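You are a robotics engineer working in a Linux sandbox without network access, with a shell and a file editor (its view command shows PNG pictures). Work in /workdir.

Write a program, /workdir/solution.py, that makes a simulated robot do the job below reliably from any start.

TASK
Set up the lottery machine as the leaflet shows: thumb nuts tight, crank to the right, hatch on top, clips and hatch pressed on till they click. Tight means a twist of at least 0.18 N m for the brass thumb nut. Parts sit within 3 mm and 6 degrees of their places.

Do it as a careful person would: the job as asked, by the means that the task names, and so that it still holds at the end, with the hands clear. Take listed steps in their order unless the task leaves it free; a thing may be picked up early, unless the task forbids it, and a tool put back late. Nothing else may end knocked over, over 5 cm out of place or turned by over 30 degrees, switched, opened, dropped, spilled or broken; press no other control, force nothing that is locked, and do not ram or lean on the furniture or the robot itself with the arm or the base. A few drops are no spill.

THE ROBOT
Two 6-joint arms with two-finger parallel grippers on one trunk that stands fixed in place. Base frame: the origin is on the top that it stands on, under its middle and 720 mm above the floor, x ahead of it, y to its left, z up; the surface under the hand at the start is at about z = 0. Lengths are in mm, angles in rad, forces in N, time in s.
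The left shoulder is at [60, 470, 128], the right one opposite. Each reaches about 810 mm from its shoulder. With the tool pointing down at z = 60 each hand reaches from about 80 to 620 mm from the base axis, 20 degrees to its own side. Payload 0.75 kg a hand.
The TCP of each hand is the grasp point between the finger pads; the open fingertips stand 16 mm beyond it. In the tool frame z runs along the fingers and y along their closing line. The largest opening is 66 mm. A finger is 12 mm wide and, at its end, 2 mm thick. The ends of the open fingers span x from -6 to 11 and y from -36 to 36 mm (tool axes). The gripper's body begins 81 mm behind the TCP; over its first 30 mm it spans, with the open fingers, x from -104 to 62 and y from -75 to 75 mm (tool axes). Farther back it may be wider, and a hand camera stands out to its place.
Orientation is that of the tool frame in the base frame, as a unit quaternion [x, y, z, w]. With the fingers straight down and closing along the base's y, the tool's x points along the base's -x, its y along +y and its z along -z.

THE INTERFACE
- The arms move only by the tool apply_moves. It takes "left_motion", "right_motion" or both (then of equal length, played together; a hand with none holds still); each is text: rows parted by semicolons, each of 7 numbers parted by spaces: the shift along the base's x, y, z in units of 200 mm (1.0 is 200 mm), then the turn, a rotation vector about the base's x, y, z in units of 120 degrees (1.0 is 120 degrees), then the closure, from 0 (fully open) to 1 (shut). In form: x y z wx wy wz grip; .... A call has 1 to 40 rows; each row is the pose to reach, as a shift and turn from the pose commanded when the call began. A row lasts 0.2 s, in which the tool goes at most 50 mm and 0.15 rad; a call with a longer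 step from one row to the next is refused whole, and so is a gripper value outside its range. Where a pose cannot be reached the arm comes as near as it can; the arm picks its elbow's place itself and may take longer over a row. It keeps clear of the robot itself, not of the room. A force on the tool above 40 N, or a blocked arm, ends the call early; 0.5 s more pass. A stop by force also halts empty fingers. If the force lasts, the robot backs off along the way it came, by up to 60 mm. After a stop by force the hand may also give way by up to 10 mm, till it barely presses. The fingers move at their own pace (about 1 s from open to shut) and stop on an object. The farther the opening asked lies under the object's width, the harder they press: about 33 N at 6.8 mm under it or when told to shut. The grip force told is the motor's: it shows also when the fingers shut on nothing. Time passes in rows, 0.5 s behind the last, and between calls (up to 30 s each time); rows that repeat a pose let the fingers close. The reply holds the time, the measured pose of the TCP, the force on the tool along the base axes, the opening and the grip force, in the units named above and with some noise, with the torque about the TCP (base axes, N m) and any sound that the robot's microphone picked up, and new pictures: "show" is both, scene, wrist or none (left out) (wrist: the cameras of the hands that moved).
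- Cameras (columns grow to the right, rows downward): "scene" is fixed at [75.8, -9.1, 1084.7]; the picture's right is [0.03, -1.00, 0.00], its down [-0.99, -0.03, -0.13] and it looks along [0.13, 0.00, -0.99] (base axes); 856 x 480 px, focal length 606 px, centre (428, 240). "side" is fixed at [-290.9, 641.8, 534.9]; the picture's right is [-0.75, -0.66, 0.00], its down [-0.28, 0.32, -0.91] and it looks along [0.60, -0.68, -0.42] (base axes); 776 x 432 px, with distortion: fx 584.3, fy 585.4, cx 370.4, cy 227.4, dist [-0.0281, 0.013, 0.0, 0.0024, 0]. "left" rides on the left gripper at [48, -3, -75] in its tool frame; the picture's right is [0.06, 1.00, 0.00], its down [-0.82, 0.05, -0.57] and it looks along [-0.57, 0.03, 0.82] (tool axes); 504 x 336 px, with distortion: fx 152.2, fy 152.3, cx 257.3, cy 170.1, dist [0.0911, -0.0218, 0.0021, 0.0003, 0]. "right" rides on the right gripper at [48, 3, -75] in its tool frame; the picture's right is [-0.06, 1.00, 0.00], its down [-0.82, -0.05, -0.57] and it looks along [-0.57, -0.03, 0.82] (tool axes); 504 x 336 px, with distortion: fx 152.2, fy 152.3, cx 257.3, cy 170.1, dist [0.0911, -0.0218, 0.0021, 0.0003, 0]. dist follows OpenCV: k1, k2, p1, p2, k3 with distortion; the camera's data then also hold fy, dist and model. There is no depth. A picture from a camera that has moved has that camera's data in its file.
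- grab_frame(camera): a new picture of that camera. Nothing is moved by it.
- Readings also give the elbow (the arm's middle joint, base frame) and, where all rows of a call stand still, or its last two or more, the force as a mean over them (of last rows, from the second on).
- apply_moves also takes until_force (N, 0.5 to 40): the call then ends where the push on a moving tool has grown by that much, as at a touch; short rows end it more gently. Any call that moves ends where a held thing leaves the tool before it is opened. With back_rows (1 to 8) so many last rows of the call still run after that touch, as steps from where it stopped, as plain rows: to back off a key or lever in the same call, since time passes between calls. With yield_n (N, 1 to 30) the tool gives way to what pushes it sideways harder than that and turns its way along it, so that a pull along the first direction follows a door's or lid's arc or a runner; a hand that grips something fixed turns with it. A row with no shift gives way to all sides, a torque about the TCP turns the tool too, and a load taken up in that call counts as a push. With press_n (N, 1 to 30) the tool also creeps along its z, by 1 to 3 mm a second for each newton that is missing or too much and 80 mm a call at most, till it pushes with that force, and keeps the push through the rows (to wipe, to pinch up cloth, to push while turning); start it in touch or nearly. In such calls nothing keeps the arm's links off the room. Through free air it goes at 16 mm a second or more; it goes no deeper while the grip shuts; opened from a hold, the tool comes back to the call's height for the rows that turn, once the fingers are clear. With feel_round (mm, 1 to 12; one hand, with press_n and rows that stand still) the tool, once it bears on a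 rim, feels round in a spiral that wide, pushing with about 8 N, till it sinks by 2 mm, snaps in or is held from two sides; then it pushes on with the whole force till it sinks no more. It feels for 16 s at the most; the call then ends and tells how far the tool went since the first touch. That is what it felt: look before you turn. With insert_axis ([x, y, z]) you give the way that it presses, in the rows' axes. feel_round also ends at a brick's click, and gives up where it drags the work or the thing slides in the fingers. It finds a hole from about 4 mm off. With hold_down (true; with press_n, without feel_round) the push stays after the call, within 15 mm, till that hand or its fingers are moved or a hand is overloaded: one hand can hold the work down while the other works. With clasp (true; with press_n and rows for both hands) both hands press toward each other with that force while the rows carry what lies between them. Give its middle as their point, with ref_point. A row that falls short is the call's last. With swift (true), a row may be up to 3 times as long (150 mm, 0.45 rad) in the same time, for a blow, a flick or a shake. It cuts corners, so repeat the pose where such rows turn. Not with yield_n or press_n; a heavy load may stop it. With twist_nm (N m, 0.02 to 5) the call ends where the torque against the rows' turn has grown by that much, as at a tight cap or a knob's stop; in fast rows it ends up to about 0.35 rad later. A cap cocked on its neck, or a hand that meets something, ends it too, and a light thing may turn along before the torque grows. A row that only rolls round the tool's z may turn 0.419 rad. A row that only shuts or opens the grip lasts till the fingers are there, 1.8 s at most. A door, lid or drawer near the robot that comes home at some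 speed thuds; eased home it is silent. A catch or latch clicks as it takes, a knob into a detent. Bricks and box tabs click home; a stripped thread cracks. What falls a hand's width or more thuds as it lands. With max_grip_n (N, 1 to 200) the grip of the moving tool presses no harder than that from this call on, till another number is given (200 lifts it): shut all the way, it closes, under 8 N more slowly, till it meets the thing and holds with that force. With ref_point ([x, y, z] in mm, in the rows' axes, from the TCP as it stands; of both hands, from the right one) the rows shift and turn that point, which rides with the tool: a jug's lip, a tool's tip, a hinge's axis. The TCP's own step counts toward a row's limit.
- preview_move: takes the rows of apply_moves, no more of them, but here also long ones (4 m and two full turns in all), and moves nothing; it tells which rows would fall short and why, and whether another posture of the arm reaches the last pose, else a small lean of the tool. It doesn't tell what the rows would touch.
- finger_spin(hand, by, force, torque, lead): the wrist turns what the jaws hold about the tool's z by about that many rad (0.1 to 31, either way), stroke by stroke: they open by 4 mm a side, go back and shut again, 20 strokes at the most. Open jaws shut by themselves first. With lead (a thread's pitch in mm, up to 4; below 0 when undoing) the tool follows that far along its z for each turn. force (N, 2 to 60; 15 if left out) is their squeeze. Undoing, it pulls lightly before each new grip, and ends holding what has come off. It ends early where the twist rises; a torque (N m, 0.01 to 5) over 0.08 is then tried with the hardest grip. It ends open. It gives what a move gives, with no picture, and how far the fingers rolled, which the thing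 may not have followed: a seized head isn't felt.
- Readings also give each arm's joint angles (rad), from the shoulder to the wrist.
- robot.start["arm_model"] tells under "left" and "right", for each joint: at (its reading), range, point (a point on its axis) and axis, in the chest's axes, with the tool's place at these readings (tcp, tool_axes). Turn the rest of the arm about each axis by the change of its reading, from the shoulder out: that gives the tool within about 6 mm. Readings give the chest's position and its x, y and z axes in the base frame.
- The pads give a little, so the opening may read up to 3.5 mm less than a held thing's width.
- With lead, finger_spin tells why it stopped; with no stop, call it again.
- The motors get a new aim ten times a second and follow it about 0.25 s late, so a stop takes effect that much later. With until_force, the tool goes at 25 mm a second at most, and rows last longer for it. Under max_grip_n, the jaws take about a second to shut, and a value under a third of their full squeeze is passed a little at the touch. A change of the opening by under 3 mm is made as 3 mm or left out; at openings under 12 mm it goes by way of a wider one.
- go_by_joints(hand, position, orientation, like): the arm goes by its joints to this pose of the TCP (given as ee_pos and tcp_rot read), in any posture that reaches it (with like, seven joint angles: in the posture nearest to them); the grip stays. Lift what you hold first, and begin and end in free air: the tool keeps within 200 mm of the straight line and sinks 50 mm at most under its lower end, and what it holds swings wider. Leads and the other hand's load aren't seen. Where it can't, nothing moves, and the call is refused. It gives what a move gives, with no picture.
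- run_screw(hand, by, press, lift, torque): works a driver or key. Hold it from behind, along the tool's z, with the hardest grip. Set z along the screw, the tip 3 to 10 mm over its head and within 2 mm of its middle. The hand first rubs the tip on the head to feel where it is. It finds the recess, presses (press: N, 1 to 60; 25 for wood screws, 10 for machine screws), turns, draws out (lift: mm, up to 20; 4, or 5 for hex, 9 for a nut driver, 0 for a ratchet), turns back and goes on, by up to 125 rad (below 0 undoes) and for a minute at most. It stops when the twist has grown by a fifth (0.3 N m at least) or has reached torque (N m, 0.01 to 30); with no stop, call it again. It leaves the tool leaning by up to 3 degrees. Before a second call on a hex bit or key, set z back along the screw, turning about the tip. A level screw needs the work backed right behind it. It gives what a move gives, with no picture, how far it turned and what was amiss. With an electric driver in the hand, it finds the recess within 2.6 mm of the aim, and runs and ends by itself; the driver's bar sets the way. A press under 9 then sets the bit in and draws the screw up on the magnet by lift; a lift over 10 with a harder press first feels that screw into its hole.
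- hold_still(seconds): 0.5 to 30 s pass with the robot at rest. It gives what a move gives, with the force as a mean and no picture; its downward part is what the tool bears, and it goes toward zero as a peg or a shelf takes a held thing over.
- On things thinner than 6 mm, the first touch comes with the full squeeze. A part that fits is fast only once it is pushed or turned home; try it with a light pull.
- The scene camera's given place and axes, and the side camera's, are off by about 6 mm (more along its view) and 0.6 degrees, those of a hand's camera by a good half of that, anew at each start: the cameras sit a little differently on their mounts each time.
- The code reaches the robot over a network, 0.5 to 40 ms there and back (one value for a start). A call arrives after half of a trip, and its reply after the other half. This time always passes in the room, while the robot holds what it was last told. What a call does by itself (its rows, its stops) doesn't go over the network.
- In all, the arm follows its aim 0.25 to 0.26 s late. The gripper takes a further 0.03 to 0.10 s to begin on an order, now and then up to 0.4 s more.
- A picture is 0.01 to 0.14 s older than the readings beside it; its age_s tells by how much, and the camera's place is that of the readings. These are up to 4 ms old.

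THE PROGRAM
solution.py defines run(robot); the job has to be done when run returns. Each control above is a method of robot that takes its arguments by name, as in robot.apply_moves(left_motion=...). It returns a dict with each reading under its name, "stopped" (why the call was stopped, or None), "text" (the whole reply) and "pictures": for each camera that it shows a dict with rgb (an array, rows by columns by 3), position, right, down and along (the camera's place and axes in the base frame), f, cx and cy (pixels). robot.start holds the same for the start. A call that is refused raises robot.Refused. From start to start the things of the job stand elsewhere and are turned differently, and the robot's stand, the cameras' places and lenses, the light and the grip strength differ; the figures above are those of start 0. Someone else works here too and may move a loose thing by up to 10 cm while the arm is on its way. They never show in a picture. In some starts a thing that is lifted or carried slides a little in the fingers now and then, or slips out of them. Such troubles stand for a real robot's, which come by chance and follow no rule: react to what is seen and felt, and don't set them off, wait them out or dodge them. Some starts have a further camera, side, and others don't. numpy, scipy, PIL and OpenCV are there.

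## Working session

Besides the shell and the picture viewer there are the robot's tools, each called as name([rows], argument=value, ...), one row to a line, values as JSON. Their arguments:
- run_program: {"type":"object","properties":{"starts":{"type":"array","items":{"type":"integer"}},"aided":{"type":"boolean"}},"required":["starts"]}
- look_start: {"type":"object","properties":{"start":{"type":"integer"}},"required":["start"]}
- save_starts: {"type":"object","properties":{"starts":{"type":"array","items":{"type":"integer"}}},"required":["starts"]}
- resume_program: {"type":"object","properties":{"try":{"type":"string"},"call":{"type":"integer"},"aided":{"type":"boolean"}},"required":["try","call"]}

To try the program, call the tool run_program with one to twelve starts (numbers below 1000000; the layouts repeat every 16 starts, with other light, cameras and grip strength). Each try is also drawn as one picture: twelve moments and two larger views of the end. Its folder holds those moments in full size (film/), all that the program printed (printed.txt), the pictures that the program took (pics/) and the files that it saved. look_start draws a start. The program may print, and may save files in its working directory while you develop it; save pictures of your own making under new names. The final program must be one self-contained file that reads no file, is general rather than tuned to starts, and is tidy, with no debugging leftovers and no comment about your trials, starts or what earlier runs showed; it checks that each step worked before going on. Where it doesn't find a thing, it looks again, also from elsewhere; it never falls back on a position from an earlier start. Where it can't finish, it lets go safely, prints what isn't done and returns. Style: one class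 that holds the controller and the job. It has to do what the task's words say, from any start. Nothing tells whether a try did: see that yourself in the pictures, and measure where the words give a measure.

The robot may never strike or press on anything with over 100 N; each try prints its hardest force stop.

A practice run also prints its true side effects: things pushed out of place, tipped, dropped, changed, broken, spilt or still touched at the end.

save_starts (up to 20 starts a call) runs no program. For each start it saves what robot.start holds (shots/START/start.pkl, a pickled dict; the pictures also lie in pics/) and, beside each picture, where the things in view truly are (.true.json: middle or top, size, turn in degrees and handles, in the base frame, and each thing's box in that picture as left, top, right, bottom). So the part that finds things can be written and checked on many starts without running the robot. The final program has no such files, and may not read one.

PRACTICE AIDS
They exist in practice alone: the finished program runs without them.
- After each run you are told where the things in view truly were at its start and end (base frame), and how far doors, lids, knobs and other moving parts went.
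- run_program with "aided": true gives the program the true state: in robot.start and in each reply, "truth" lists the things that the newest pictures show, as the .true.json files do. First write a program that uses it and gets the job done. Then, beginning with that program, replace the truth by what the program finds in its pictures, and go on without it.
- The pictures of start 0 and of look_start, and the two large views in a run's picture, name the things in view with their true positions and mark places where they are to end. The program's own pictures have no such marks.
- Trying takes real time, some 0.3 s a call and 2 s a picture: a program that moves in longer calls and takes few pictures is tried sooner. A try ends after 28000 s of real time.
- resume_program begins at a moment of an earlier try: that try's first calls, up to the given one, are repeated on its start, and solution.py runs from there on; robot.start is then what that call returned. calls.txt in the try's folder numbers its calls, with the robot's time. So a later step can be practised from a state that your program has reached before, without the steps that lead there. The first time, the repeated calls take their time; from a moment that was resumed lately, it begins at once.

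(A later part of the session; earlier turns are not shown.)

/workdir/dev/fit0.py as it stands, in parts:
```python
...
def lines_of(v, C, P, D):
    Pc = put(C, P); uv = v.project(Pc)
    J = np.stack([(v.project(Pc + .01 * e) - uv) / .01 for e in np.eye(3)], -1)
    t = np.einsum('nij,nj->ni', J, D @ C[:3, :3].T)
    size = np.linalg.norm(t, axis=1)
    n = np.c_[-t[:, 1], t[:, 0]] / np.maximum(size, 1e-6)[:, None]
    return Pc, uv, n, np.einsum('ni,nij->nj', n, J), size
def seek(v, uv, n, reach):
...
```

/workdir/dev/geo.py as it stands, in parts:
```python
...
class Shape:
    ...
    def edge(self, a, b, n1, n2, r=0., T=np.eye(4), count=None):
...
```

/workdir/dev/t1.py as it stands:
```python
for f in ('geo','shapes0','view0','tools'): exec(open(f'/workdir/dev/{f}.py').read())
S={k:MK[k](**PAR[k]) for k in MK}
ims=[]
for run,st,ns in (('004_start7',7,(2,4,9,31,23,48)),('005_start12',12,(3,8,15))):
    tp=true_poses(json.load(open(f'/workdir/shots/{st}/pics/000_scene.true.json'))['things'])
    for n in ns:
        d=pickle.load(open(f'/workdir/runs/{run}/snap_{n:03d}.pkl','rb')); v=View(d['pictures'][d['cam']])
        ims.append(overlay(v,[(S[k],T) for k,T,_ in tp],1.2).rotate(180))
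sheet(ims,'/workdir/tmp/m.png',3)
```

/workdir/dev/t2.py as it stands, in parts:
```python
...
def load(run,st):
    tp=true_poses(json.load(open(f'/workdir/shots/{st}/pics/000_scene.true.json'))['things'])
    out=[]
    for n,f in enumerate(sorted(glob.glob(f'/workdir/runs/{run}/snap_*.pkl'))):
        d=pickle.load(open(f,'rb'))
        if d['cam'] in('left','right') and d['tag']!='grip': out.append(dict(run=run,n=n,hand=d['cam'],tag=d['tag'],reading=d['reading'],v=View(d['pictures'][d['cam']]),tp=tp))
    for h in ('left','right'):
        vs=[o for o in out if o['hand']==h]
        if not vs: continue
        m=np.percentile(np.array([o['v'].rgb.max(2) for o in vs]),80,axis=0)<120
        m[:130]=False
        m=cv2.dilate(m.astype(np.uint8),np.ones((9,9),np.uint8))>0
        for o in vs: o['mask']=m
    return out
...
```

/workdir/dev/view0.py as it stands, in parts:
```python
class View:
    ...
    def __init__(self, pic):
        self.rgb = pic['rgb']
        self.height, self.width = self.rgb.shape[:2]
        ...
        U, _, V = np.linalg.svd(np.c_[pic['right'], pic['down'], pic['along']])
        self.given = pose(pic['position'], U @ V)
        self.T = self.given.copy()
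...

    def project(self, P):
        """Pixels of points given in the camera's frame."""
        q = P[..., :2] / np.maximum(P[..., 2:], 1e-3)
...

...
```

View /workdir/tmp/m.png

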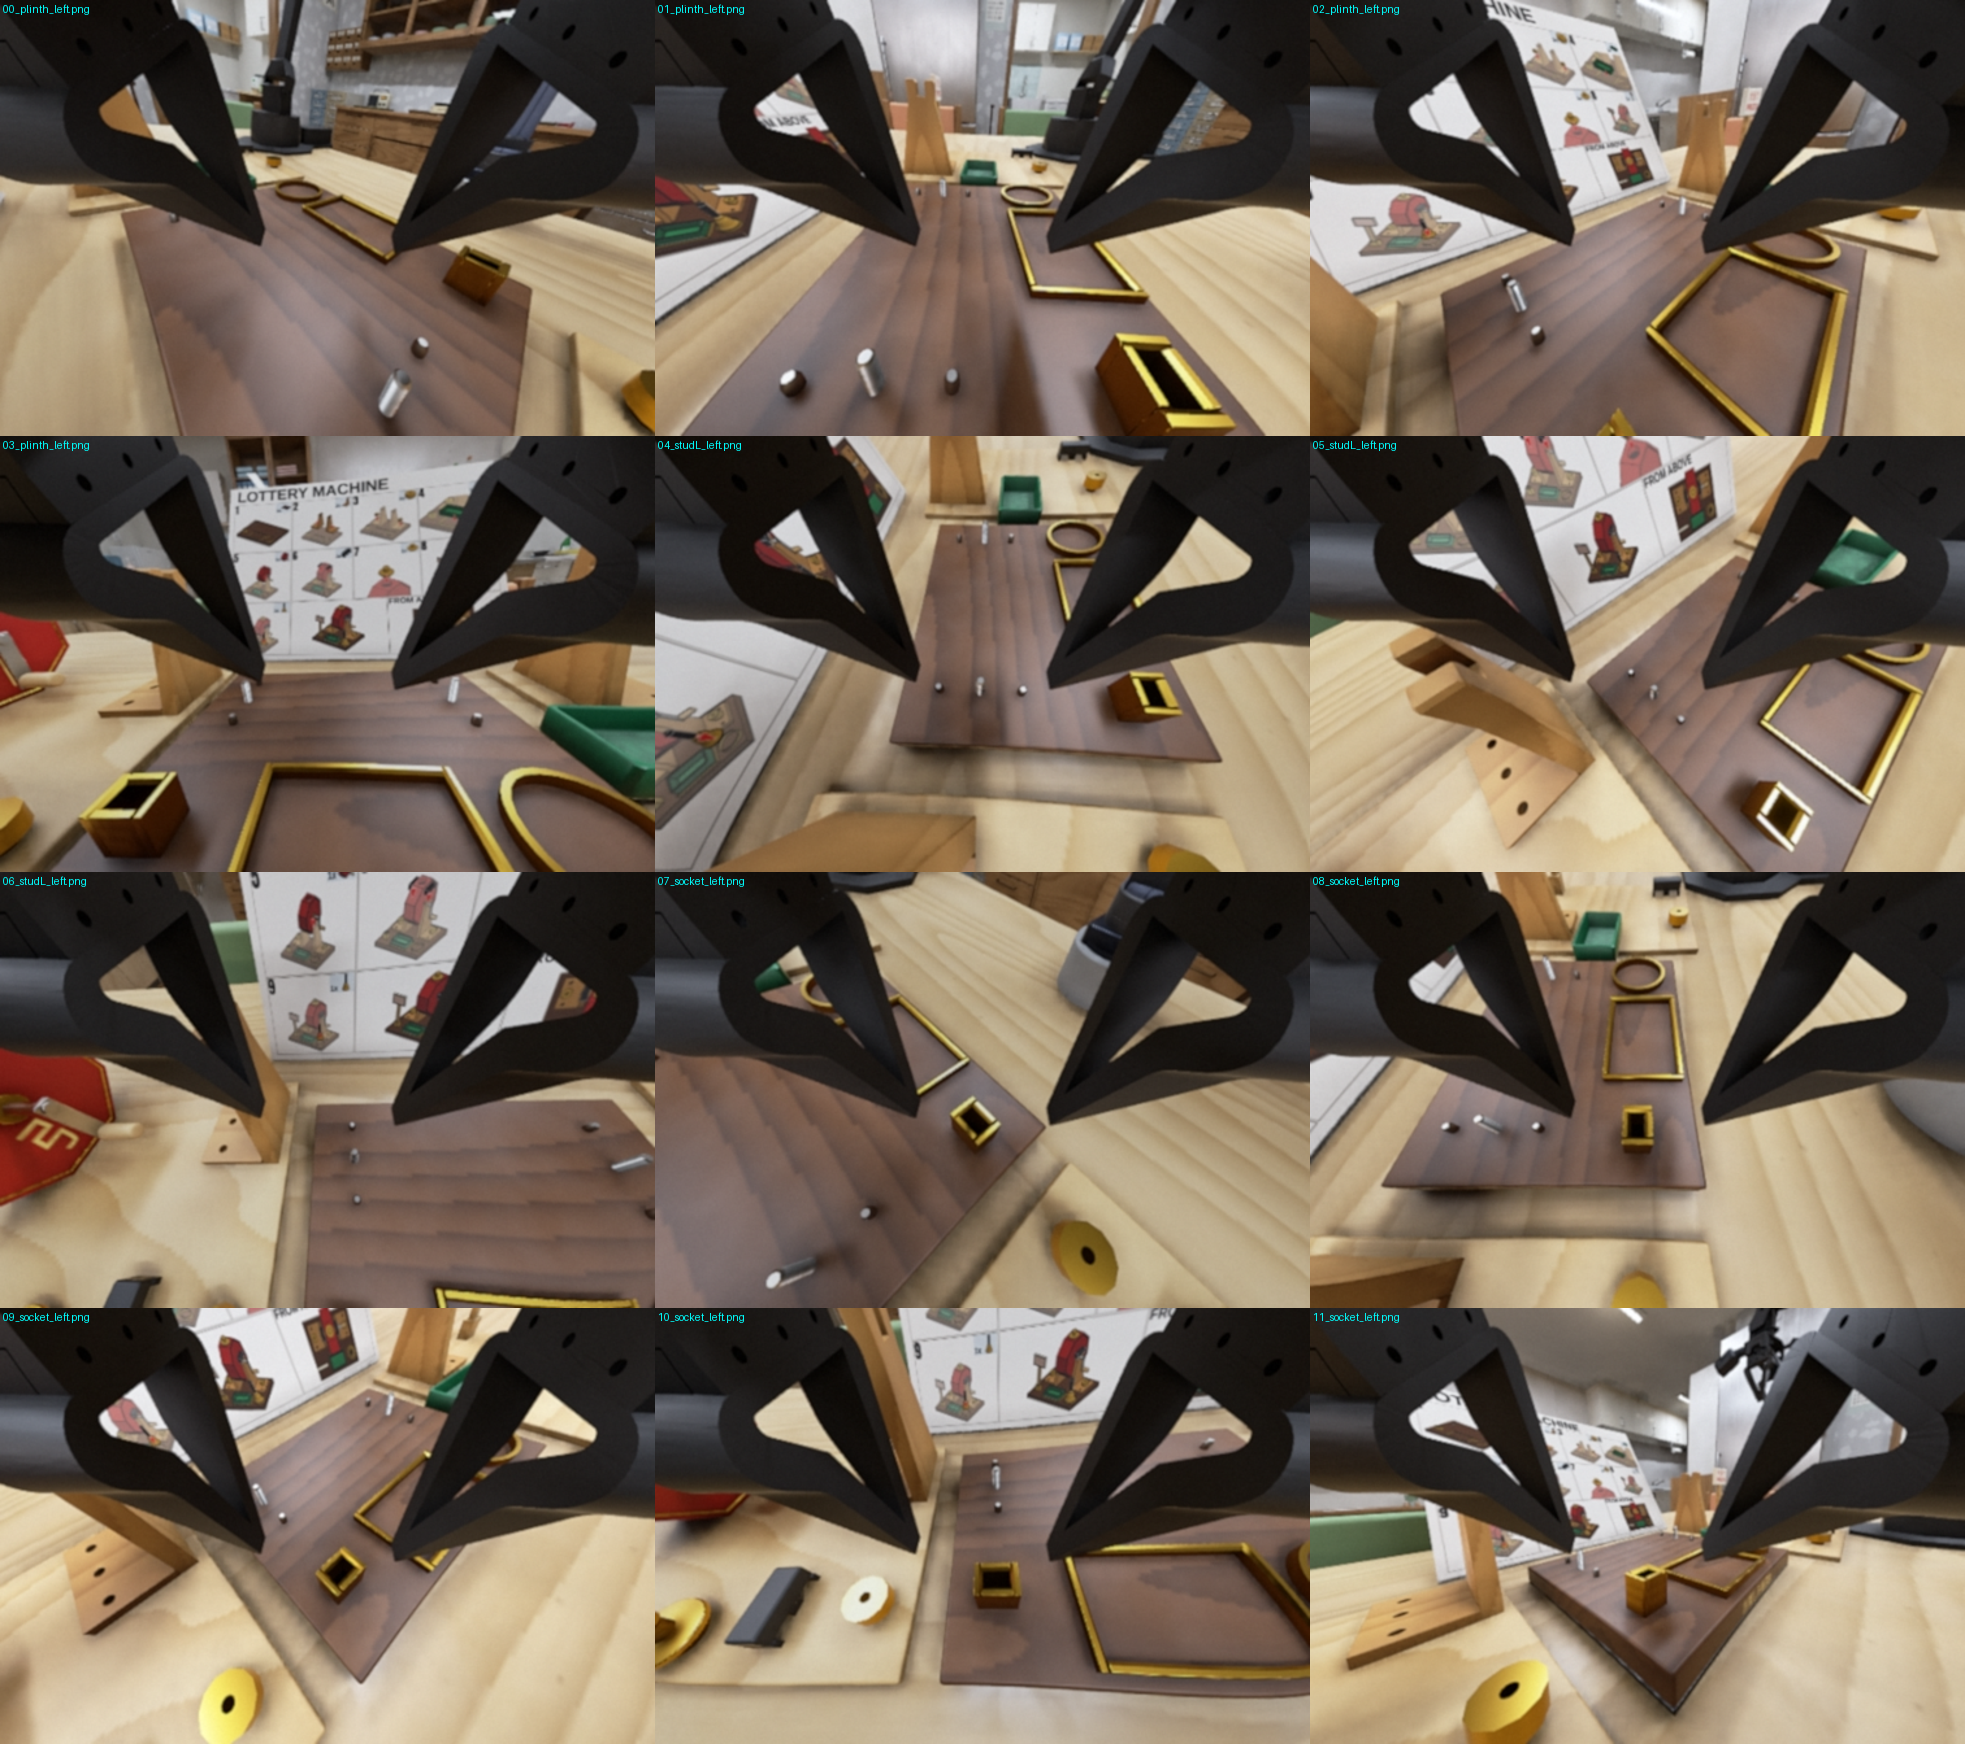

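```bash
cd /workdir/dev; mkdir -p old; mv geo.py shapes0.py view0.py fit0.py t1.py t2.py old/; cp tools.py old/
cat > a_geo.py <<'EOF'
from types import SimpleNamespace

import cv2
import numpy as np
from scipy.spatial import ConvexHull
from scipy.spatial.transform import Rotation


# ---------------------------------------------------------------- poses (4 x 4, mm, degrees)
def pose(p=(0, 0, 0), R=None):
    T = np.eye(4)
    T[:3, 3] = p
    if R is not None:
        T[:3, :3] = R
    return T


def shift(x=0., y=0., z=0.):
    return pose((x, y, z))


def turn(axis, degrees):
    c, s = np.cos(np.radians(degrees)), np.sin(np.radians(degrees))
    i, j = dict(x=(1, 2), y=(2, 0), z=(0, 1))[axis]
    T = np.eye(4)
    T[i, i], T[i, j], T[j, i], T[j, j] = c, -s, s, c
    return T


def flat(x, y, z, yaw):
    return shift(x, y, z) @ turn('z', yaw)


def inv(T):
    return pose(-T[:3, :3].T @ T[:3, 3], T[:3, :3].T)


def put(T, P):
    return np.asarray(P) @ T[:3, :3].T + T[:3, 3]


def screw(v):
    """The pose for a shift and a rotation vector (rad)."""
    return pose(v[:3], cv2.Rodrigues(np.array(v[3:], float))[0])


def rotvec(T):
    return Rotation.from_matrix(T[:3, :3]).as_rotvec()


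def unscrew(T):
    return np.r_[T[:3, 3], rotvec(T)]


def yaw_of(T):
    return np.degrees(np.arctan2(T[1, 0] - T[0, 1], T[0, 0] + T[1, 1]))


def tilt_of(T):
    return np.degrees(np.arccos(np.clip(T[2, 2], -1, 1)))


def wrap(a, period=360.):
    return (a + period / 2) % period - period / 2


def norm(v):
    return np.linalg.norm(v, axis=-1)


def unit(v):
    return v / np.maximum(norm(v), 1e-9)[..., None]


def spread(*s):
    """Standard deviations of a pose, given in mm and degrees."""
    return np.r_[s[:3], np.radians(s[3:])]


# ---------------------------------------------------------------- shapes
# A shape is a set of convex solids, which hide and collide, and of edge samples to look for in pictures.
HERE = np.eye(4)
ON_EDGE = pose(R=[[0, 0, 1], [1, 0, 0], [0, 1, 0]])     # outlines in (y, z), depth along x


def rect(x0, x1, y0, y1):
    return [(x0, y0), (x1, y0), (x1, y1), (x0, y1)]


def ngon(r, n, phase=0.):
    a = phase + np.arange(n) * 2 * np.pi / n
    return np.c_[r * np.cos(a), r * np.sin(a)]


def new_shape(step):
    return SimpleNamespace(step=step, edges=[], flanks=[], solids=[])


def add_solid(s, outline, z0, z1, T=HERE):
    s.solids.append(put(T, [(*p, z) for p in outline for z in (z0, z1)]))


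def add_edge(s, a, b, n1, n2, r=0., T=HERE, count=None):
    """An edge between faces with the normals n1 and n2, rounded by r."""
    a, b = put(T, a), put(T, b)
    n1, n2 = (T[:3, :3] @ unit(np.asarray(n, float)) for n in (n1, n2))
    count = count or max(1, int(norm(b - a) / s.step + .513))
    for t in (np.arange(count) + .5) / count:
        s.edges.append([*(a + (b - a) * t), *unit(b - a), *n1, *n2, r])


def add_prism(s, outline, z0, z1, r=0., T=HERE, solid=True, ends=(1, 1)):
    """The outline runs anticlockwise round the matter."""
    P = np.asarray(outline, float)
    Q = np.roll(P, -1, 0)
    N = unit(np.c_[Q[:, 1] - P[:, 1], P[:, 0] - Q[:, 0], np.zeros(len(P))])
    for i in range(len(P)):
        for z, up, wanted in ((z0, -1, ends[0]), (z1, 1, ends[1])):
            if wanted:
                add_edge(s, (*P[i], z), (*Q[i], z), N[i], (0, 0, up), r * (wanted == 1), T)
        if N[i] @ N[i - 1] < .9:
            add_edge(s, (*P[i], z0), (*P[i], z1), N[i], N[i - 1], r, T)
    if solid:
        add_solid(s, P, z0, z1, T)


def add_circle(s, radius, z, n1, n2, r=0., T=HERE):
    """n1 and n2 are the two faces' normals as (outward, upward)."""
    for c, d in ngon(1, max(10, int(2 * np.pi * radius / s.step + .5))):
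        p, t = np.array([radius * c, radius * d, z]), np.array([-d, c, 0])
        add_edge(s, p - t, p + t, *[(n[0] * c, n[0] * d, n[1]) for n in (n1, n2)], r, T, 1)


def add_cone(s, r0, z0, r1, z1, r=0., T=HERE, ends=(1, 1)):
    for radius, z, up, wanted in ((r0, z0, -1, ends[0]), (r1, z1, 1, ends[1])):
        if wanted:
            add_circle(s, radius, z, (z1 - z0, r0 - r1), (0, up), r, T)
    s.flanks.append((r0, z0, r1, z1, T, max(1, int((z1 - z0) / s.step + .513))))
    s.solids.append(put(T, [(*p, z) for radius, z in ((r0, z0), (r1, z1)) for p in ngon(radius, 12)]))


def add_walls(s, w, d, t, z0, z1, r=0., T=HERE):
    """A rectangular fence, w and d its outer half sizes and t its thickness."""
    add_prism(s, rect(-w, w, -d, d), z0, z1, r, T, False, (2, 1))
    add_prism(s, rect(t - w, w - t, t - d, d - t)[::-1], z0, z1, 0, T, False)
    for wall in (rect(-w, w, -d, t - d), rect(-w, w, d - t, d), rect(-w, t - w, -d, d), rect(w - t, w, -d, d)):
        add_solid(s, wall, z0, z1, T)


def finish(s):
    hulls = [ConvexHull(points).equations for points in s.solids]
    hulls = [h[np.unique(h.round(4), axis=0, return_index=True)[1]] for h in hulls]
    s.edges = np.array(s.edges)
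    s.points = np.vstack(s.solids)
    s.low, s.high = s.points.min(0), s.points.max(0)
    s.planes = np.vstack(hulls)
    s.starts = np.cumsum([0] + [len(h) for h in hulls[:-1]])
    return s


def hides(s, P, eye, inset=.35):
    """Which of the points lie behind the shape, as seen from the eye (all in the shape's frame)."""
    at_eye = s.planes[:, :3] @ eye + s.planes[:, 3] + inset
    rate = (P - eye) @ s.planes[:, :3].T
    t = -at_eye / np.where(np.abs(rate) < 1e-9, 1e-9, rate)
    enter = np.maximum.reduceat(np.where(rate <= -1e-9, t, 0), s.starts, 1)
    leave = np.minimum.reduceat(np.where(rate > -1e-9, t, 1), s.starts, 1)
    return (np.maximum(enter, 0) < np.minimum(leave, 1)).any(1)


def gap_to(s, P):
    """Distance of points (in the shape's frame) from the shape; a little short near its corners."""
    return np.maximum.reduceat(P @ s.planes[:, :3].T + s.planes[:, 3], s.starts, 1).min(1)


def edges_from(s, eye):
    """The shape's edge samples for this eye: place, direction and whether they face it."""
    P, D, n1, n2, r = np.split(s.edges, [3, 6, 9, 12], 1)
    ray = unit(eye - P)
    f1, f2 = (n1 * ray).sum(1), (n2 * ray).sum(1)
    mid = unit(n1 + n2)
    out = unit(np.cross(D, ray))
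    out *= np.sign((out * mid).sum(1, keepdims=True))
    outline = ((f1 > .03) != (f2 > .03))[:, None]
    P = P - r * mid / (mid * n1).sum(1, keepdims=True) + r * np.where(outline, out, mid)
    P, D, facing = [P], [D], [np.maximum(f1, f2) > .03]
    for r0, z0, r1, z1, T, count in s.flanks:
        e = put(inv(T), eye)
        c = (r0 + (r1 - r0) * (e[2] - z0) / (z1 - z0)) / max(np.hypot(e[0], e[1]), 1e-6)
        t = ((np.arange(count) + .5) / count)[:, None]
        for a in np.arctan2(e[1], e[0]) + np.array([-1, 1]) * np.arccos(np.clip(c, -1, 1)):
            low, high = (put(T, (radius * np.cos(a), radius * np.sin(a), z)) for radius, z in ((r0, z0), (r1, z1)))
            P.append(low + (high - low) * t)
            D.append(np.tile(unit(high - low), (count, 1)))
            facing.append(np.full(count, abs(c) < .98))
    return np.vstack(P), np.vstack(D), np.concatenate(facing)
EOF
cat > shapes1.py <<'EOF'
PAR = dict(
 plinth=dict(top=20, r=1.0, low=2, sx=92, sy=40, px=93, py=28, stud_r=3, stud_h=20, pin_r=2.5, pin_h=6, fx=0, fy=-58, fw=48, fd=31, ft=4, fh=5, rx=85, ry=-56, ri=25.5, ro=29, rh=4, kx=-88, ky=-56, kw=11, kd=8, kt=3, kh=26),
 upright=dict(thick=12, foot=8, half=40, base=40, neck=108, head=18, notch=6, seat=111, hx=17, px=20, py=28, hr=3.6, pr=3.6),
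 drum=dict(w=25, r=.8, hole=16, hub_r=9, hub=30, axle_r=4.5, left=58, right=66, arm=4, arm_w=5, drop=40, knob_r=6, knob=96),
 dish=dict(wall=3, r=1.2, floor=3),
 sign=dict(panel=98, pw=6.5, pd=4, r=.8, t=4),
 nut=dict(r=13.2, boss=7, boss_h=5, hole=3, top=17),
 clip=dict(w=8, l=21.5, z=7, r=1., lw=9, ll=22.5, lt=4, tw=5, tl=5, tz=2, top=19),
 hatch=dict(plug=15, z0=8, z1=11, z2=14, stem=6, z3=22, knob=8, r=1.5, r1=.7),
 bell=dict(z0=2, r1=17, z1=14, r2=12, z2=34, r3=6, z3=42, h=6, z4=80, k=7, z5=87, k2=3.5),
 large=dict(r=.8), small=dict(r=.8),
)
def mk_large(r):
    s = new_shape(8); add_prism(s, rect(-160, 160, -115, 115), 0, 8, r); return finish(s)
def mk_small(r):
    s = new_shape(8); add_prism(s, rect(-105, 105, -130, 130), 0, 8, r); return finish(s)
def mk_plinth(top, r, low, sx, sy, px, py, stud_r, stud_h, pin_r, pin_h, fx, fy, fw, fd, ft, fh, rx, ry, ri, ro, rh, kx, ky, kw, kd, kt, kh):
    s = new_shape(5)
    add_prism(s, rect(-120, 120, -95, 95), low, top, r)
    s.step = 2.5
    for side in (-1, 1):
        add_cone(s, stud_r, top, stud_r, top + stud_h, T=shift(side * sx, sy), ends=(0, 1))
        for y in (sy - py, sy + py):
            add_cone(s, pin_r, top, pin_r, top + pin_h, T=shift(side * px, y), ends=(0, 1))
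    add_walls(s, kw, kd, kt, top, top + kh, T=shift(kx, ky))
    s.step = 4
    add_walls(s, fw, fd, ft, top, top + fh, T=shift(fx, fy))
    for radius, out in ((ri, -1), (ro, 1)):
        add_circle(s, radius, top + rh, (out, 0), (0, 1), T=shift(rx, ry))
    return finish(s)
def mk_upright(thick, foot, half, base, neck, head, notch, seat, hx, px, py, hr, pr):
    s = new_shape(3)
    x0 = -35 + thick
    prof = [(-base, 0), (base, 0), (base, foot), (head, neck), (head, 125), (notch, 125), (notch, seat), (-notch, seat), (-notch, 125), (-head, 125), (-head, neck), (-base, foot)]
    add_prism(s, prof, -35, x0, T=ON_EDGE, solid=False)
    s.edges = [r for r in s.edges if not (r[0] > x0 - .1 and r[2] < foot)]
    for piece in ([(-base, 0), (base, 0), (base, foot), (head, neck), (-head, neck), (-base, foot)], rect(-head, head, neck - 5, seat), rect(notch, head, neck, 125), rect(-head, -notch, neck, 125)):
        add_solid(s, piece, -35, x0, ON_EDGE)
    n = len(s.edges)
    add_prism(s, rect(x0, 35, -half, half), 0, foot)
    s.edges[n:] = [r for r in s.edges[n:] if r[0] > x0 + .1]
    add_edge(s, (x0, -half, foot), (x0, half, foot), (0, 0, 1), (1, 0, 0))
    for x, y, r in ((hx, 0, hr), (px, py, pr), (px, -py, pr)):
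        add_circle(s, r, foot, (0, 1), (0, 1), T=shift(x, y))
    return finish(s)
def mk_drum(w, r, hole, hub_r, hub, axle_r, left, right, arm, arm_w, drop, knob_r, knob):
    s = new_shape(4)
    add_prism(s, ngon(70 / np.cos(np.pi / 8), 8, np.pi / 8), -w, w, r, ON_EDGE)
    s.step = 2.5
    add_circle(s, hole, 70, (0, 1), (0, 1))
    add_cone(s, axle_r, -left, axle_r, right, T=ON_EDGE)
    add_cone(s, hub_r, -hub, hub_r, hub, T=ON_EDGE)
    add_prism(s, rect(-arm_w, arm_w, -drop - arm_w, arm_w), right - arm, right, T=ON_EDGE)
    add_cone(s, knob_r, right, knob_r, knob, 1, shift(z=-drop) @ ON_EDGE)
    return finish(s)
def mk_dish(wall, r, floor):
    s = new_shape(3)
    add_prism(s, rect(-43, 43, -26, 26), 0, 22, r, solid=False)
    add_prism(s, rect(wall - 43, 43 - wall, wall - 26, 26 - wall)[::-1], floor, 22, solid=False)
    for box, top in ((rect(-43, 43, -26, wall - 26), 22), (rect(-43, 43, 26 - wall, 26), 22), (rect(-43, wall - 43, -26, 26), 22), (rect(43 - wall, 43, -26, 26), 22), (rect(-43, 43, -26, 26), floor)):
        add_solid(s, box, 0, top)
    return finish(s)
def mk_sign(panel, pw, pd, r, t):
    s = new_shape(3)
    add_prism(s, rect(-30, 30, -t, t), panel, 140, r)
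    add_prism(s, rect(-pw, pw, -pd, pd), 24, panel, ends=(0, 0))
    return finish(s)
def mk_nut(r, boss, boss_h, hole, top):
    s = new_shape(2)
    add_cone(s, r, boss_h, r, top)
    add_cone(s, boss, 0, boss, boss_h, ends=(1, 0))
    add_circle(s, hole, top, (0, 1), (0, 1))
    return finish(s)
def mk_clip(w, l, z, r, lw, ll, lt, tw, tl, tz, top):
    s = new_shape(2)
    add_prism(s, rect(-w, w, -l, l), z, top, r)
    add_prism(s, rect(-lw, lw, ll - lt, ll), 0, z, .3)
    add_prism(s, rect(-lw, lw, -ll, lt - ll), 0, z, .3)
    add_prism(s, rect(-tw, tw, -tl, tl), tz, z, ends=(1, 0))
    return finish(s)
def mk_hatch(plug, z0, z1, z2, stem, z3, knob, r, r1):
    s = new_shape(2.5)
    add_cone(s, plug, 0, plug, z0, ends=(1, 0))
    add_cone(s, 21, z0, 21, z1, r1)
    s.solids.append(np.array([(*p, z) for radius, z in ((21, z1), (stem, z2)) for p in ngon(radius, 12)]))
    add_cone(s, stem, z2, stem, z3, ends=(1, 0))
    add_cone(s, knob, z3, knob, 28, r)
    return finish(s)
def mk_bell(z0, r1, z1, r2, z2, r3, z3, h, z4, k, z5, k2):
    s = new_shape(3)
    add_cone(s, 24, 0, 24, z0, ends=(1, 0))
    prof = [(24, z0), (r1, z1), (r2, z2), (r3, z3), (h, z4), (k, z5), (k2, 94)]
    for a, b in zip(prof, prof[1:]):
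        add_cone(s, *a, *b, ends=(0, b[1] == 94))
    return finish(s)
MK = dict(plinth=mk_plinth, upright=mk_upright, drum=mk_drum, dish=mk_dish, sign=mk_sign, nut=mk_nut, clip=mk_clip, hatch=mk_hatch, bell=mk_bell, large=mk_large, small=mk_small)
EOF
cat > c_vision.py <<'EOF'


# ---------------------------------------------------------------- pictures
PIX0 = .5


def new_view(picture):
    """One picture with its camera; T is the camera's pose, which fitting corrects."""
    U, _, V = np.linalg.svd(np.c_[picture['right'], picture['down'], picture['along']])
    given = pose(picture['position'], U @ V)
    rgb = np.ascontiguousarray(picture['rgb'])
    return SimpleNamespace(
        rgb=rgb, tone=cv2.GaussianBlur(rgb.astype(np.float32), (0, 0), .6), size=np.array(rgb.shape[1::-1]),
        f=np.array([picture['f'], picture.get('fy', picture['f'])]), c=np.array([picture['cx'], picture['cy']]) - PIX0,
        dist=np.asarray(picture.get('dist', np.zeros(5)), float), given=given, T=given.copy(),
        mask=np.zeros(rgb.shape[:2], bool), nearness=None)


def project(v, P):
    """Pixels of points given in the camera's frame."""
    q = P[..., :2] / np.maximum(P[..., 2:], 1e-3)
    x, y = q[..., 0], q[..., 1]
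    k1, k2, p1, p2, k3 = v.dist
    r2 = np.minimum(x * x + y * y, 4.)
    k = 1 + r2 * (k1 + r2 * (k2 + r2 * k3))
    return np.stack([x * k + 2 * p1 * x * y + p2 * (r2 + 2 * x * x),
                     y * k + p1 * (r2 + 2 * y * y) + 2 * p2 * x * y], -1) * v.f + v.c


def in_sight(v, P, margin=3):
    uv = project(v, P)
    ok = (P[:, 2] > 5) & (uv > margin).all(1) & (uv < v.size - 1 - margin).all(1)
    at = uv[ok].round().astype(int)
    ok[ok] = ~v.mask[at[:, 1], at[:, 0]]
    return ok


def sample(image, uv):
    flat_uv = uv.reshape(-1, 2).astype(np.float32)
    grid = np.vstack([flat_uv, np.zeros((-len(flat_uv) % 512 or 512, 2), np.float32)]).reshape(-1, 512, 2)
    got = cv2.remap(image, grid, None, cv2.INTER_LINEAR, borderMode=cv2.BORDER_REPLICATE)
    return got.reshape(grid.size // 2, -1)[:len(flat_uv)].reshape(*uv.shape[:-1], -1)


def visible_edges(v, body, bodies):
    """The body's edge samples that this view shows, with their lines in the picture."""
    C = inv(v.T) @ body.T
    eye = inv(C)[:3, 3]
    P, D, keep = edges_from(body.shape, eye)
    keep &= in_sight(v, put(C, P))
    for other in bodies:
        if keep.any():
            B = inv(other.T)
            keep[keep] = ~hides(other.shape, put(B @ body.T, P[keep]), put(B, v.T[:3, 3]))
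    P, D = P[keep], D[keep]
    seen = put(C, P)
    uv = project(v, seen)
    J = np.stack([(project(v, seen + .01 * e) - uv) / .01 for e in np.eye(3)], -1)
    along = np.einsum('nij,nj->ni', J, D @ C[:3, :3].T)
    normal = unit(np.c_[-along[:, 1], along[:, 0]])
    return SimpleNamespace(index=np.flatnonzero(keep), P=P, seen=seen, uv=uv, normal=normal, C=C,
                           slope=np.einsum('ni,nij->nj', normal, J), weight=np.minimum(1, norm(along) * 1.2))


def seek(v, uv, normal, reach):
    """How far along each normal the nearest clear edge of the picture lies, and how clear it is."""
    steps = np.arange(-reach - 1.5, reach + 1.51, .5)
    line = uv[:, None] + steps[None, :, None] * normal[:, None]
    along = np.c_[normal[:, 1], -normal[:, 0]][:, None]
    profile = sum(sample(v.tone, line + k * along) for k in (-1, 0, 1)) / 3
    g = norm(profile[:, 2:] - profile[:, :-2])
    mid, steps = g[:, 1:-1], steps[2:-2]
    clear = mid ** 2 / (mid ** 2 + 12. ** 2) * ((mid >= g[:, :-2]) & (mid > g[:, 2:]))
    i, n = (clear * np.exp(-.5 * (steps / (reach * .6)) ** 2)).argmax(1), np.arange(len(uv))
    a, b, c = g[n, i], g[n, i + 1], g[n, i + 2]
    return steps[i] + .5 * np.clip(.5 * (a - c) / np.minimum(a - 2 * b + c, -1e-6), -1, 1), clear[n, i]


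def edge_distances(v):
    """For faint and for strong edges, and for eight directions: each pixel's distance from the nearest edge."""
    if v.nearness is None:
        gx, gy = (cv2.Sobel(v.tone, cv2.CV_32F, *d, scale=1 / 8) for d in ((1, 0), (0, 1)))
        xx, yy, xy = (gx * gx).sum(2), (gy * gy).sum(2), (gx * gy).sum(2)
        angle = .5 * np.arctan2(2 * xy, xx - yy)
        size = np.sqrt(.5 * (xx + yy + np.hypot(xx - yy, 2 * xy)))
        grid = np.dstack(np.meshgrid(*[np.arange(n, dtype=np.float32) for n in v.size]))
        step = np.dstack([np.cos(angle), np.sin(angle)])
        crest = ~v.mask
        for k in (-1, 1):
            crest &= size >= cv2.remap(size, grid + k * step, None, cv2.INTER_LINEAR)
        v.nearness = np.array([[cv2.distanceTransform(
            np.uint8(~(crest & (size > least) & (np.abs(wrap(angle - k * np.pi / 8, np.pi)) < .33))), cv2.DIST_L2, 3)
            for k in range(8)] for least in (7, 18)]).clip(0, 50)
    return v.nearness


def search(v, lines, place, sigma, rng, count=1500, rounds=6):
    """Random search for the change (of spread sigma) that lays the edge samples on the picture's edges.

    place(x) gives, for rows x of changes, the samples' places in the camera's frame."""
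    distances = edge_distances(v)
    bins = np.round(np.arctan2(lines.normal[:, 1], lines.normal[:, 0]) * 8 / np.pi).astype(int) % 8
    x = rng.normal(size=(count, len(sigma)))
    x[0] = 0
    for k in range(rounds):
        at = np.clip(project(v, place(x * sigma)).round(), 0, v.size - 1).astype(int)
        width = 4 * .3 ** (k / (rounds - 1))
        near = (1 / (1 + (distances[:, bins, at[..., 1], at[..., 0]] / width) ** 2)).mean(0)
        score = near @ lines.weight / lines.weight.sum() - .004 * (x ** 2).sum(1)
        best = x[np.argsort(-score)[:max(6, 40 >> k)]]
        x = best[rng.integers(len(best), size=count // 2)] + rng.normal(size=(count // 2, len(sigma))) * .4 * .65 ** k
        x[:len(best)] = best
    return best[0] * sigma


def moved(P, x):
    """The points under each of the changes x (rows of shift and rotation vector)."""
    return np.einsum('hij,nj->hni', Rotation.from_rotvec(x[:, 3:]).as_matrix(), P) + x[:, None, :3]


def find_camera(v, bodies, sigma, rng):
    """Coarse search for the camera's pose, from bodies whose places are known."""
    parts = [visible_edges(v, b, bodies) for b in bodies]
    lines = SimpleNamespace(**{k: np.concatenate([getattr(p, k) for p in parts]) for k in ('seen', 'normal', 'weight')})
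    if len(lines.seen) > 20:
        some = rng.permutation(len(lines.seen))[:250]
        lines = SimpleNamespace(**{k: a[some] for k, a in vars(lines).items()})
        v.T = v.T @ inv(screw(search(v, lines, lambda x: moved(lines.seen, x), sigma, rng)))


def fit(v, bodies, sigma, reaches=(4, 3, 2, 1.5)):
    """Fits the camera's pose, and those of the bodies that have a sigma, to the picture's edges.

    Each body gets a score (the share of its edges that were met) and a count of samples."""
    free = [b for b in bodies if b.sigma is not None]
    priors = [v.prior] + [b.prior for b in free]
    L = np.concatenate([sigma] + [b.sigma for b in free]) ** -2.
    for reach in reaches:
        rows, spans = [np.zeros((0, len(L) + 3))], []
        for b in bodies:
            e = visible_edges(v, b, bodies)
            J = np.zeros((len(e.P), len(L)))
            J[:, :6] = -np.c_[e.slope, np.cross(e.seen, e.slope)]
            for k, other in enumerate(free, 1):
                if other is b:
                    g = e.slope @ e.C[:3, :3]
                    J[:, 6 * k:6 * k + 6] = np.c_[g, np.cross(e.P, g)]
            rows.append(np.c_[(J, *seek(v, e.uv, e.normal, reach), e.weight)] if len(J) else rows[0])
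            spans.append(len(J))
        rows = np.vstack(rows)
        J, r, clear, weight = rows[:, :-3], *rows[:, -3:].T
        off = np.concatenate([unscrew(inv(a) @ b.T) for a, b in zip(priors, [v] + free)])
        x = np.zeros(len(L))
        for scale in np.array([.9, .6, .45, .4, .4]) * reach:
            W = clear * weight / (1 + ((r - J @ x) / scale) ** 2) ** 2 / max(1, reach / 2) ** 2
            H = J.T @ (J * W[:, None])
            x = np.linalg.solve(H + np.diag(L), J.T @ (W * r) - L * off)
        for k, b in enumerate([v] + free):
            b.T = b.T @ screw(x[6 * k:6 * k + 6])
    met = clear * weight * np.exp(-.5 * ((r - J @ x) / .6) ** 2)
    for b, m, w in zip(bodies, *[np.split(a, np.cumsum(spans)[:-1]) for a in (met, weight)]):
        b.count, b.score = w.sum(), m.sum() / max(w.sum(), 1e-6)
    v.score, v.H = met.sum() / max(weight.sum(), 1e-6), H
EOF
cat > tools.py <<'EOF'
import pickle, glob, json, sys, time
from PIL import Image, ImageDraw
np.set_printoptions(precision=2, suppress=True, linewidth=200)
KIND = {'lottery plinth': 'plinth', 'drum upright': 'upright', 'red lottery drum': 'drum', 'green ball dish': 'dish', 'prize sign': 'sign', 'brass thumb nut': 'nut', 'black axle clip': 'clip', 'gold drum hatch': 'hatch', 'brass hand bell': 'bell', 'large lottery parts board': 'large', 'small lottery parts board': 'small'}
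DRUM_OFF = 19.
def true_poses(things):
    out = []
    for t in things:
        k = KIND.get(t['name'])
        if not k: continue
        T = flat(*t['centre'][:2], t['foot_top_z'][0], t['yaw'])
        if k == 'drum': T = flat(*t['centre'], t['yaw']) @ shift(-DRUM_OFF)
        out.append((k, T, t))
    return out
def overlay(v, bodies, scale=3, box=None, colour=(0, 255, 255), rot=True, dots=True):
    im = Image.fromarray(v.rgb); box = box or (0, 0, im.width, im.height)
    im = im.crop(box).resize((int((box[2] - box[0]) * scale), int((box[3] - box[1]) * scale)), Image.BICUBIC)
    d = ImageDraw.Draw(im)
    for b in bodies if dots else []:
        for (u, w) in (visible_edges(v, b, bodies).uv + .5 - box[:2]) * scale:
            d.rectangle([u - .5, w - .5, u + .5, w + .5], fill=colour)
    return im.rotate(180) if rot and v.size[0] == 504 else im
def around(v, b, bodies, px=400, pts=None, dots=True, label=''):
    C = inv(v.T) @ b.T
    uv = project(v, put(C, b.shape.points if pts is None else pts)).clip(0, v.size)
    c = (uv.min(0) + uv.max(0)) / 2; h = int((uv.max(0) - uv.min(0)).max() / 2 + 5)
    box = tuple(int(x) for x in (*(c.round() - h), *(c.round() + h)))
    im = overlay(v, bodies, px / (2 * h), box, dots=dots)
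    ImageDraw.Draw(im).text((3, 3), label, fill=(255, 0, 255))
    return im
def sheet(ims, out, cols):
    w = max(i.width for i in ims); h = max(i.height for i in ims)
    W = Image.new('RGB', (w * cols, h * ((len(ims) + cols - 1) // cols)))
    for k, i in enumerate(ims): W.paste(i, ((k % cols) * w, (k // cols) * h))
    W.save(out)
def load(run, st):
    tp = true_poses(json.load(open(f'/workdir/shots/{st}/pics/000_scene.true.json'))['things'])
    out = []
    for n, f in enumerate(sorted(glob.glob(f'/workdir/runs/{run}/snap_*.pkl'))):
        d = pickle.load(open(f, 'rb'))
        if d['cam'] in ('left', 'right') and d['tag'] != 'grip':
            v = new_view(d['pictures'][d['cam']]); v.run, v.n, v.hand, v.tag, v.reading, v.tp = run, n, d['cam'], d['tag'], d['reading'], tp
            out.append(v)
    for h in ('left', 'right'):
        vs = [o for o in out if o.hand == h]
        if not vs: continue
        m = np.percentile(np.array([o.rgb.max(2) for o in vs]), 80, axis=0) < 120
        m[:130] = False
        m = cv2.dilate(m.astype(np.uint8), np.ones((7, 7), np.uint8)) > 0
        for o in vs: o.mask = m
    return out
EOF
cat > t3.py <<'EOF'
for f in ('a_geo','shapes1','c_vision','tools'): exec(open(f'/workdir/dev/{f}.py').read())
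S={k:MK[k](**PAR[k]) for k in MK}
rng=np.random.default_rng(0)
data=load('004_start7',7)+load('005_start12',12); res={}
for v in data:
    t0=time.time()
    bodies=[SimpleNamespace(shape=S[k],T=T,sigma=None) for k,T,t in v.tp if not t['tilt'] and norm(T[:3,3]-v.given[:3,3])<450]
    best=None; v.prior=v.given
    for k in range(3):
        v.T=v.given.copy()
        find_camera(v,bodies,spread(6,6,6,3,3,3),rng)
        fit(v,bodies,spread(10,10,10,4,4,4))
        if best is None or v.score>best[0]: best=(v.score,v.T.copy())
    v.T=best[1]; res[v.run,v.n]=v.T; v.nearness=None
    print(v.run,v.n,v.hand,v.tag,'%.2f'%best[0],v.T[:3,3]-v.given[:3,3],np.degrees(rotvec(v.T@inv(v.given))),'%.1fs'%(time.time()-t0),flush=True)
pickle.dump(res,open('/workdir/tmp/camposes.pkl','wb'))
EOF
OMP_NUM_THREADS=1 python3 t3.py
```

```text
004_start7 1 left drum 0.52 [ 5.1  -4.03 -1.  ] [-1.44  2.17  3.66] 0.7s
004_start7 2 left drum 0.44 [ 2.45 -5.43 -1.95] [-1.51  2.06  3.62] 0.8s
004_start7 3 left drum 0.57 [ 0.46 -3.95 -2.88] [-1.57  2.22  3.51] 0.7s
004_start7 4 left drum 0.55 [-1.1  -2.01 -4.31] [-1.58  2.05  3.36] 0.7s
004_start7 5 left drum 0.58 [-0.67  0.19 -5.06] [-1.51  2.1   3.43] 0.7s
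004_start7 6 left drum 0.50 [ 0.08 -0.39  0.41] [-1.51  2.04  2.06] 0.7s
004_start7 7 left drum 0.62 [ 2.22 -5.4  -1.02] [-3.1   1.47  2.18] 0.7s
004_start7 8 left drum 0.59 [ 4.9  -7.72 -2.79] [-4.2   0.27  1.85] 0.7s
004_start7 9 left drum 0.44 [ 1.84 -0.54 -5.73] [-2.47  2.3   3.5 ] 0.7s
004_start7 10 left drum 0.53 [ 6.62  1.76 -4.35] [-0.43  1.6   4.36] 0.6s
004_start7 11 left hatch 0.54 [-1.05 -0.13 -5.55] [-1.24  2.57  3.32] 0.8s
004_start7 12 left hatch 0.54 [-0.24 -4.2  -3.67] [-0.69  2.34  3.55] 0.7s
004_start7 13 left hatch 0.50 [ 2.24 -1.13 -2.31] [-1.03  2.42  3.61] 0.7s
004_start7 14 left hatch 0.45 [ 8.16  5.24 -4.19] [-0.92  1.13  4.71] 0.7s
004_start7 15 left hatch 0.50 [ 3.13 -6.24 -2.65] [-3.6   2.53  2.8 ] 0.8s
004_start7 16 left clip 0.49 [-1.47  4.09 -4.43] [0.32 2.14 4.07] 0.8s
004_start7 17 left clip 0.51 [-1.81  2.97 -3.61] [-0.    2.33  4.45] 0.8s
004_start7 18 left clip 0.55 [-1.66  1.96 -4.51] [-0.81  2.19  3.28] 0.8s
004_start7 19 left clip 0.48 [ 1.92  1.72 -1.85] [-0.68  2.36  3.39] 0.8s
004_start7 20 left clip 0.47 [ 9.04  5.66 -4.  ] [-0.45  0.91  4.8 ] 0.8s
004_start7 21 left clip 0.52 [ 2.24  0.33 -4.84] [-1.22  3.14  3.55] 0.8s
004_start7 22 left nut 0.48 [-0.24  5.15 -5.34] [0.37 2.43 3.97] 0.8s
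004_start7 23 left nut 0.45 [-0.87  3.68 -3.65] [0.34 2.12 4.09] 0.7s
004_start7 24 left nut 0.50 [ 0.69 -0.05 -1.85] [0.78 2.29 4.14] 0.7s
004_start7 25 left nut 0.46 [ 3.71  1.29 -0.98] [-0.1   2.55  4.03] 0.8s
004_start7 26 left nut 0.50 [ 9.45  5.01 -4.45] [-0.23  0.79  5.07] 0.8s
004_start7 27 left nut 0.45 [ 7.84  2.08 -4.24] [-0.36  1.16  5.24] 0.7s
004_start7 28 left upright 0.47 [-0.28  1.78 -5.26] [-0.6   2.57  2.96] 0.7s
004_start7 29 left upright 0.49 [-1.09  2.91 -3.47] [-0.95  2.43  3.32] 0.7s
004_start7 30 left upright 0.50 [ 0.07 -0.52 -3.09] [-0.76  2.45  3.09] 0.8s
004_start7 31 left upright 0.49 [ 2.64 -1.38 -2.34] [-0.61  2.42  3.38] 0.7s
004_start7 32 left upright 0.51 [ 8.12  2.16 -2.01] [-0.87  3.21  3.43] 0.7s
004_start7 33 left upright 0.49 [ 6.58  6.67 -3.25] [-0.75  0.92  4.08] 0.8s
004_start7 34 left upright 0.50 [ 5.62  3.03 -7.47] [-0.79  1.12  4.52] 0.7s
004_start7 35 right sign 0.65 [-3.19 -0.52  2.16] [ 0.09 -0.07  0.13] 0.6s
004_start7 36 right sign 0.43 [-4.34 -2.88  3.86] [ 0.03 -0.02 -0.33] 0.6s
004_start7 37 right sign 0.54 [-2.46 -5.01  2.76] [-0.11  0.01 -0.31] 0.6s
004_start7 38 right sign 0.48 [ 0.18 -4.97  3.31] [-0.37 -0.   -0.24] 0.7s
004_start7 39 right sign 0.48 [-0.15 -7.15 -1.02] [ 0.22  0.07 -0.43] 0.7s
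004_start7 40 right sign 0.52 [-2.87 -4.36 -0.91] [ 0.04  0.12 -0.26] 0.6s
004_start7 41 right sign 0.49 [-5.28 -0.95 -1.05] [-0.03 -0.07 -0.69] 0.7s
004_start7 42 right sign 0.62 [-3.91  1.18 -3.89] [-0.87 -0.53  0.  ] 0.5s
004_start7 43 right socket 0.42 [ 0.34 -5.43  2.83] [-0.33  0.04 -0.14] 0.7s
004_start7 44 right socket 0.47 [ 0.55 -5.67 -0.03] [-0.24  0.16 -0.17] 0.6s
004_start7 45 right socket 0.51 [-1.48 -4.57 -1.82] [-0.05  0.03  0.14] 0.6s
004_start7 46 right socket 0.53 [-3.16 -2.38  0.33] [-0.02  0.69 -0.2 ] 0.6s
004_start7 47 right upright 0.51 [-2.09  0.77  1.82] [-0.12  0.08 -0.29] 0.7s
004_start7 48 right upright 0.47 [-4.92  0.56  0.52] [-0.63 -0.3   0.  ] 0.7s
004_start7 49 right upright 0.45 [-2.03 -3.55  1.82] [-0.29  0.07 -0.04] 0.7s
004_start7 50 right upright 0.46 [-0.08 -5.84  2.82] [-0.08 -0.11 -0.29] 0.7s
004_start7 51 right upright 0.42 [ 2.88 -1.24  2.4 ] [-0.53 -0.01  0.1 ] 0.7s
004_start7 52 right upright 0.48 [ 4.47 -1.66 -0.88] [-0.28  0.31  0.42] 0.6s
004_start7 53 right upright 0.49 [-0.06 -6.5   0.18] [ 0.04 -0.04 -0.32] 0.7s
004_start7 54 right upright 0.44 [-1.78 -3.95 -0.96] [-0.24  0.14 -0.08] 0.7s
004_start7 55 right upright 0.48 [-0.71  0.63  3.49] [-0.78  1.35 -0.35] 0.7s
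004_start7 56 right upright 0.52 [-1.16 -1.08 -0.09] [ 0.31  0.53 -0.01] 0.7s
004_start7 57 right dish 0.51 [-2.69 -0.02  0.7 ] [ 0.01  0.15 -0.13] 0.7s
004_start7 58 right dish 0.41 [-5.35 -1.49 -0.2 ] [-0.57 -0.54  0.27] 0.7s
004_start7 59 right dish 0.50 [-2.89 -3.18  1.46] [-0.44 -0.06 -0.12] 0.7s
004_start7 60 right dish 0.46 [ 1.12 -4.07  1.47] [-0.37  0.16 -0.04] 0.7s
004_start7 61 right dish 0.44 [ 0.57 -4.97 -0.53] [-0.2   0.2  -0.07] 0.7s
004_start7 62 right dish 0.44 [-1.15 -5.03  0.9 ] [-0.83  0.37  0.14] 0.7s
004_start7 63 right dish 0.44 [-1.27 -5.03  0.66] [-0.89  0.4   0.2 ] 0.7s
004_start7 64 right dish 0.46 [-1.12  0.27  0.05] [ 0.17  0.52 -0.36] 0.7s
004_start7 65 right clip 0.46 [-3.11 -0.99  0.64] [-0.46  0.04 -0.27] 0.7s
004_start7 66 right clip 0.46 [-1.82 -4.1   1.69] [-0.51  0.17  0.06] 0.7s
004_start7 67 right clip 0.46 [ 0.13 -4.12 -1.48] [-0.26 -0.38  0.08] 0.7s
004_start7 68 right clip 0.46 [-0.38 -3.38  1.31] [-0.47 -1.22 -0.41] 0.6s
004_start7 69 right clip 0.44 [ 2.81 -4.07 -2.39] [0.4  0.4  0.19] 0.7s
004_start7 70 right clip 0.47 [ 0.26 -5.03 -0.95] [-0.36  0.36 -0.09] 0.7s
004_start7 71 right clip 0.51 [ 0.19 -6.69 -1.77] [0.02 0.32 0.22] 0.7s
004_start7 72 right clip 0.54 [-0.43 -5.33 -1.03] [-0.44  0.21  0.  ] 0.7s
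004_start7 73 right plinth 0.53 [-0.48 -5.03 -1.02] [-0.4   0.24 -0.03] 0.7s
004_start7 74 right plinth 0.50 [-0.22 -5.23  1.39] [-0.94  0.42  0.11] 0.7s
004_start7 75 right plinth 0.50 [-0.28 -5.06  0.97] [-0.86  0.37  0.08] 0.7s
004_start7 76 right plinth 0.51 [-0.27 -4.76  0.01] [-0.76  0.38  0.07] 0.7s
004_start7 77 right plinth 0.51 [-0.18 -4.62  0.07] [-0.73  0.28 -0.  ] 0.7s
004_start7 78 right plinth 0.51 [ 0.01 -5.06  0.32] [-0.73  0.41  0.08] 0.7s
004_start7 79 right plinth 0.45 [-2.77 -5.23 -2.74] [ 0.09 -0.22 -0.1 ] 0.8s
004_start7 80 right studR 0.43 [-1.13 -1.3   1.81] [-0.45  0.97 -0.19] 0.8s
004_start7 81 right studR 0.47 [-2.26 -4.64  0.73] [-0.06  0.25 -0.02] 0.8s
004_start7 82 right studR 0.43 [-0.21 -6.16  0.16] [0.1  0.52 0.04] 0.7s
004_start7 83 right studR 0.39 [-2.71 -5.26 -3.51] [-0.25 -0.65  0.31] 0.7s
004_start7 84 right front 0.43 [-3.81 -3.8   0.42] [0.07 0.15 0.17] 0.8s
004_start7 85 right front 0.45 [-4.75 -3.4  -1.3 ] [-0.46 -0.53 -0.13] 0.7s
004_start7 86 right front 0.41 [-2.3  -5.64  0.67] [-0.1   0.06  0.1 ] 0.8s
004_start7 87 right front 0.44 [-6.02 -5.04 -1.9 ] [ 0.11 -0.7  -0.68] 0.8s
004_start7 88 right socket2 0.46 [-4.26 -5.78 -4.31] [ 0.31 -0.92 -0.26] 0.8s
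005_start12 0 left plinth 0.38 [ 6.9   0.53 -3.4 ] [ 5.54 -1.7  -2.67] 0.7s
005_start12 1 left plinth 0.42 [ 5.01  8.62 -8.45] [ 3.84 -1.09 -2.69] 0.8s
005_start12 2 left plinth 0.43 [ 6.95 11.26 -7.55] [ 3.6  -2.37 -1.34] 0.8s
005_start12 3 left plinth 0.40 [ 4.39  8.63 -4.04] [ 3.21 -3.21 -0.36] 0.8s
005_start12 4 left studL 0.37 [8.3  4.6  3.54] [ 5.1  -1.46 -1.25] 0.8s
005_start12 5 left studL 0.40 [ 3.33  7.34 -2.43] [ 4.71 -1.94 -1.05] 0.8s
005_start12 6 left studL 0.42 [ 3.92  6.42 -4.38] [ 4.81 -0.72 -0.7 ] 0.8s
005_start12 7 left socket 0.42 [4.16 2.47 1.02] [ 5.18 -5.39 -1.66] 0.7s
005_start12 8 left socket 0.41 [10.91  8.91 -2.28] [ 3.86 -2.22 -1.66] 0.8s
005_start12 9 left socket 0.39 [ 7.46  9.29 -1.07] [ 4.39 -1.83 -1.36] 0.8s
005_start12 10 left socket 0.44 [ 2.27  8.75 -5.92] [ 4.65 -2.08 -1.69] 0.8s
005_start12 11 left socket 0.42 [13.42  6.44 -5.14] [ 2.27 -4.   -1.61] 0.7s
005_start12 12 left socket 0.41 [11.12  8.08 -9.78] [ 3.73 -3.35 -2.62] 0.7s
005_start12 13 left frame 0.49 [ 8.78  7.97 -2.04] [ 3.87 -2.45 -0.52] 0.8s
005_start12 14 left frame 0.39 [ 4.41  8.43 -3.71] [ 4.2  -2.75 -0.38] 0.8s
005_start12 15 left frame 0.41 [ 1.1   8.43 -5.77] [ 4.45 -2.38 -0.95] 0.8s
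005_start12 16 left frame 0.42 [ 6.84 10.74 -8.5 ] [ 2.62  1.09 -4.42] 0.7s
005_start12 17 left ring 0.45 [  3.58   6.75 -12.05] [ 2.78 -0.66 -4.22] 0.7s
005_start12 18 left bell 0.45 [13.54  2.63  3.67] [ 5.36 -0.43 -1.25] 0.6s
005_start12 19 left bell 0.48 [8.26 3.96 3.16] [ 5.67 -1.29 -0.98] 0.6s
005_start12 20 left bell 0.51 [6.04 8.88 0.19] [ 5.14 -0.98 -1.03] 0.7s
005_start12 21 left bell 0.44 [ 4.18  8.33 -5.71] [ 4.93 -1.33 -1.57] 0.7s
005_start12 22 left bell 0.48 [16.45  1.47 -1.15] [ 0.52 -4.94 -1.07] 0.7s
005_start12 23 left bell 0.48 [17.38  1.07  0.19] [ 0.25 -4.86 -0.03] 0.7s
005_start12 24 left bell 0.48 [17.72  1.91  0.15] [ 0.23 -4.88 -0.04] 0.6s
```

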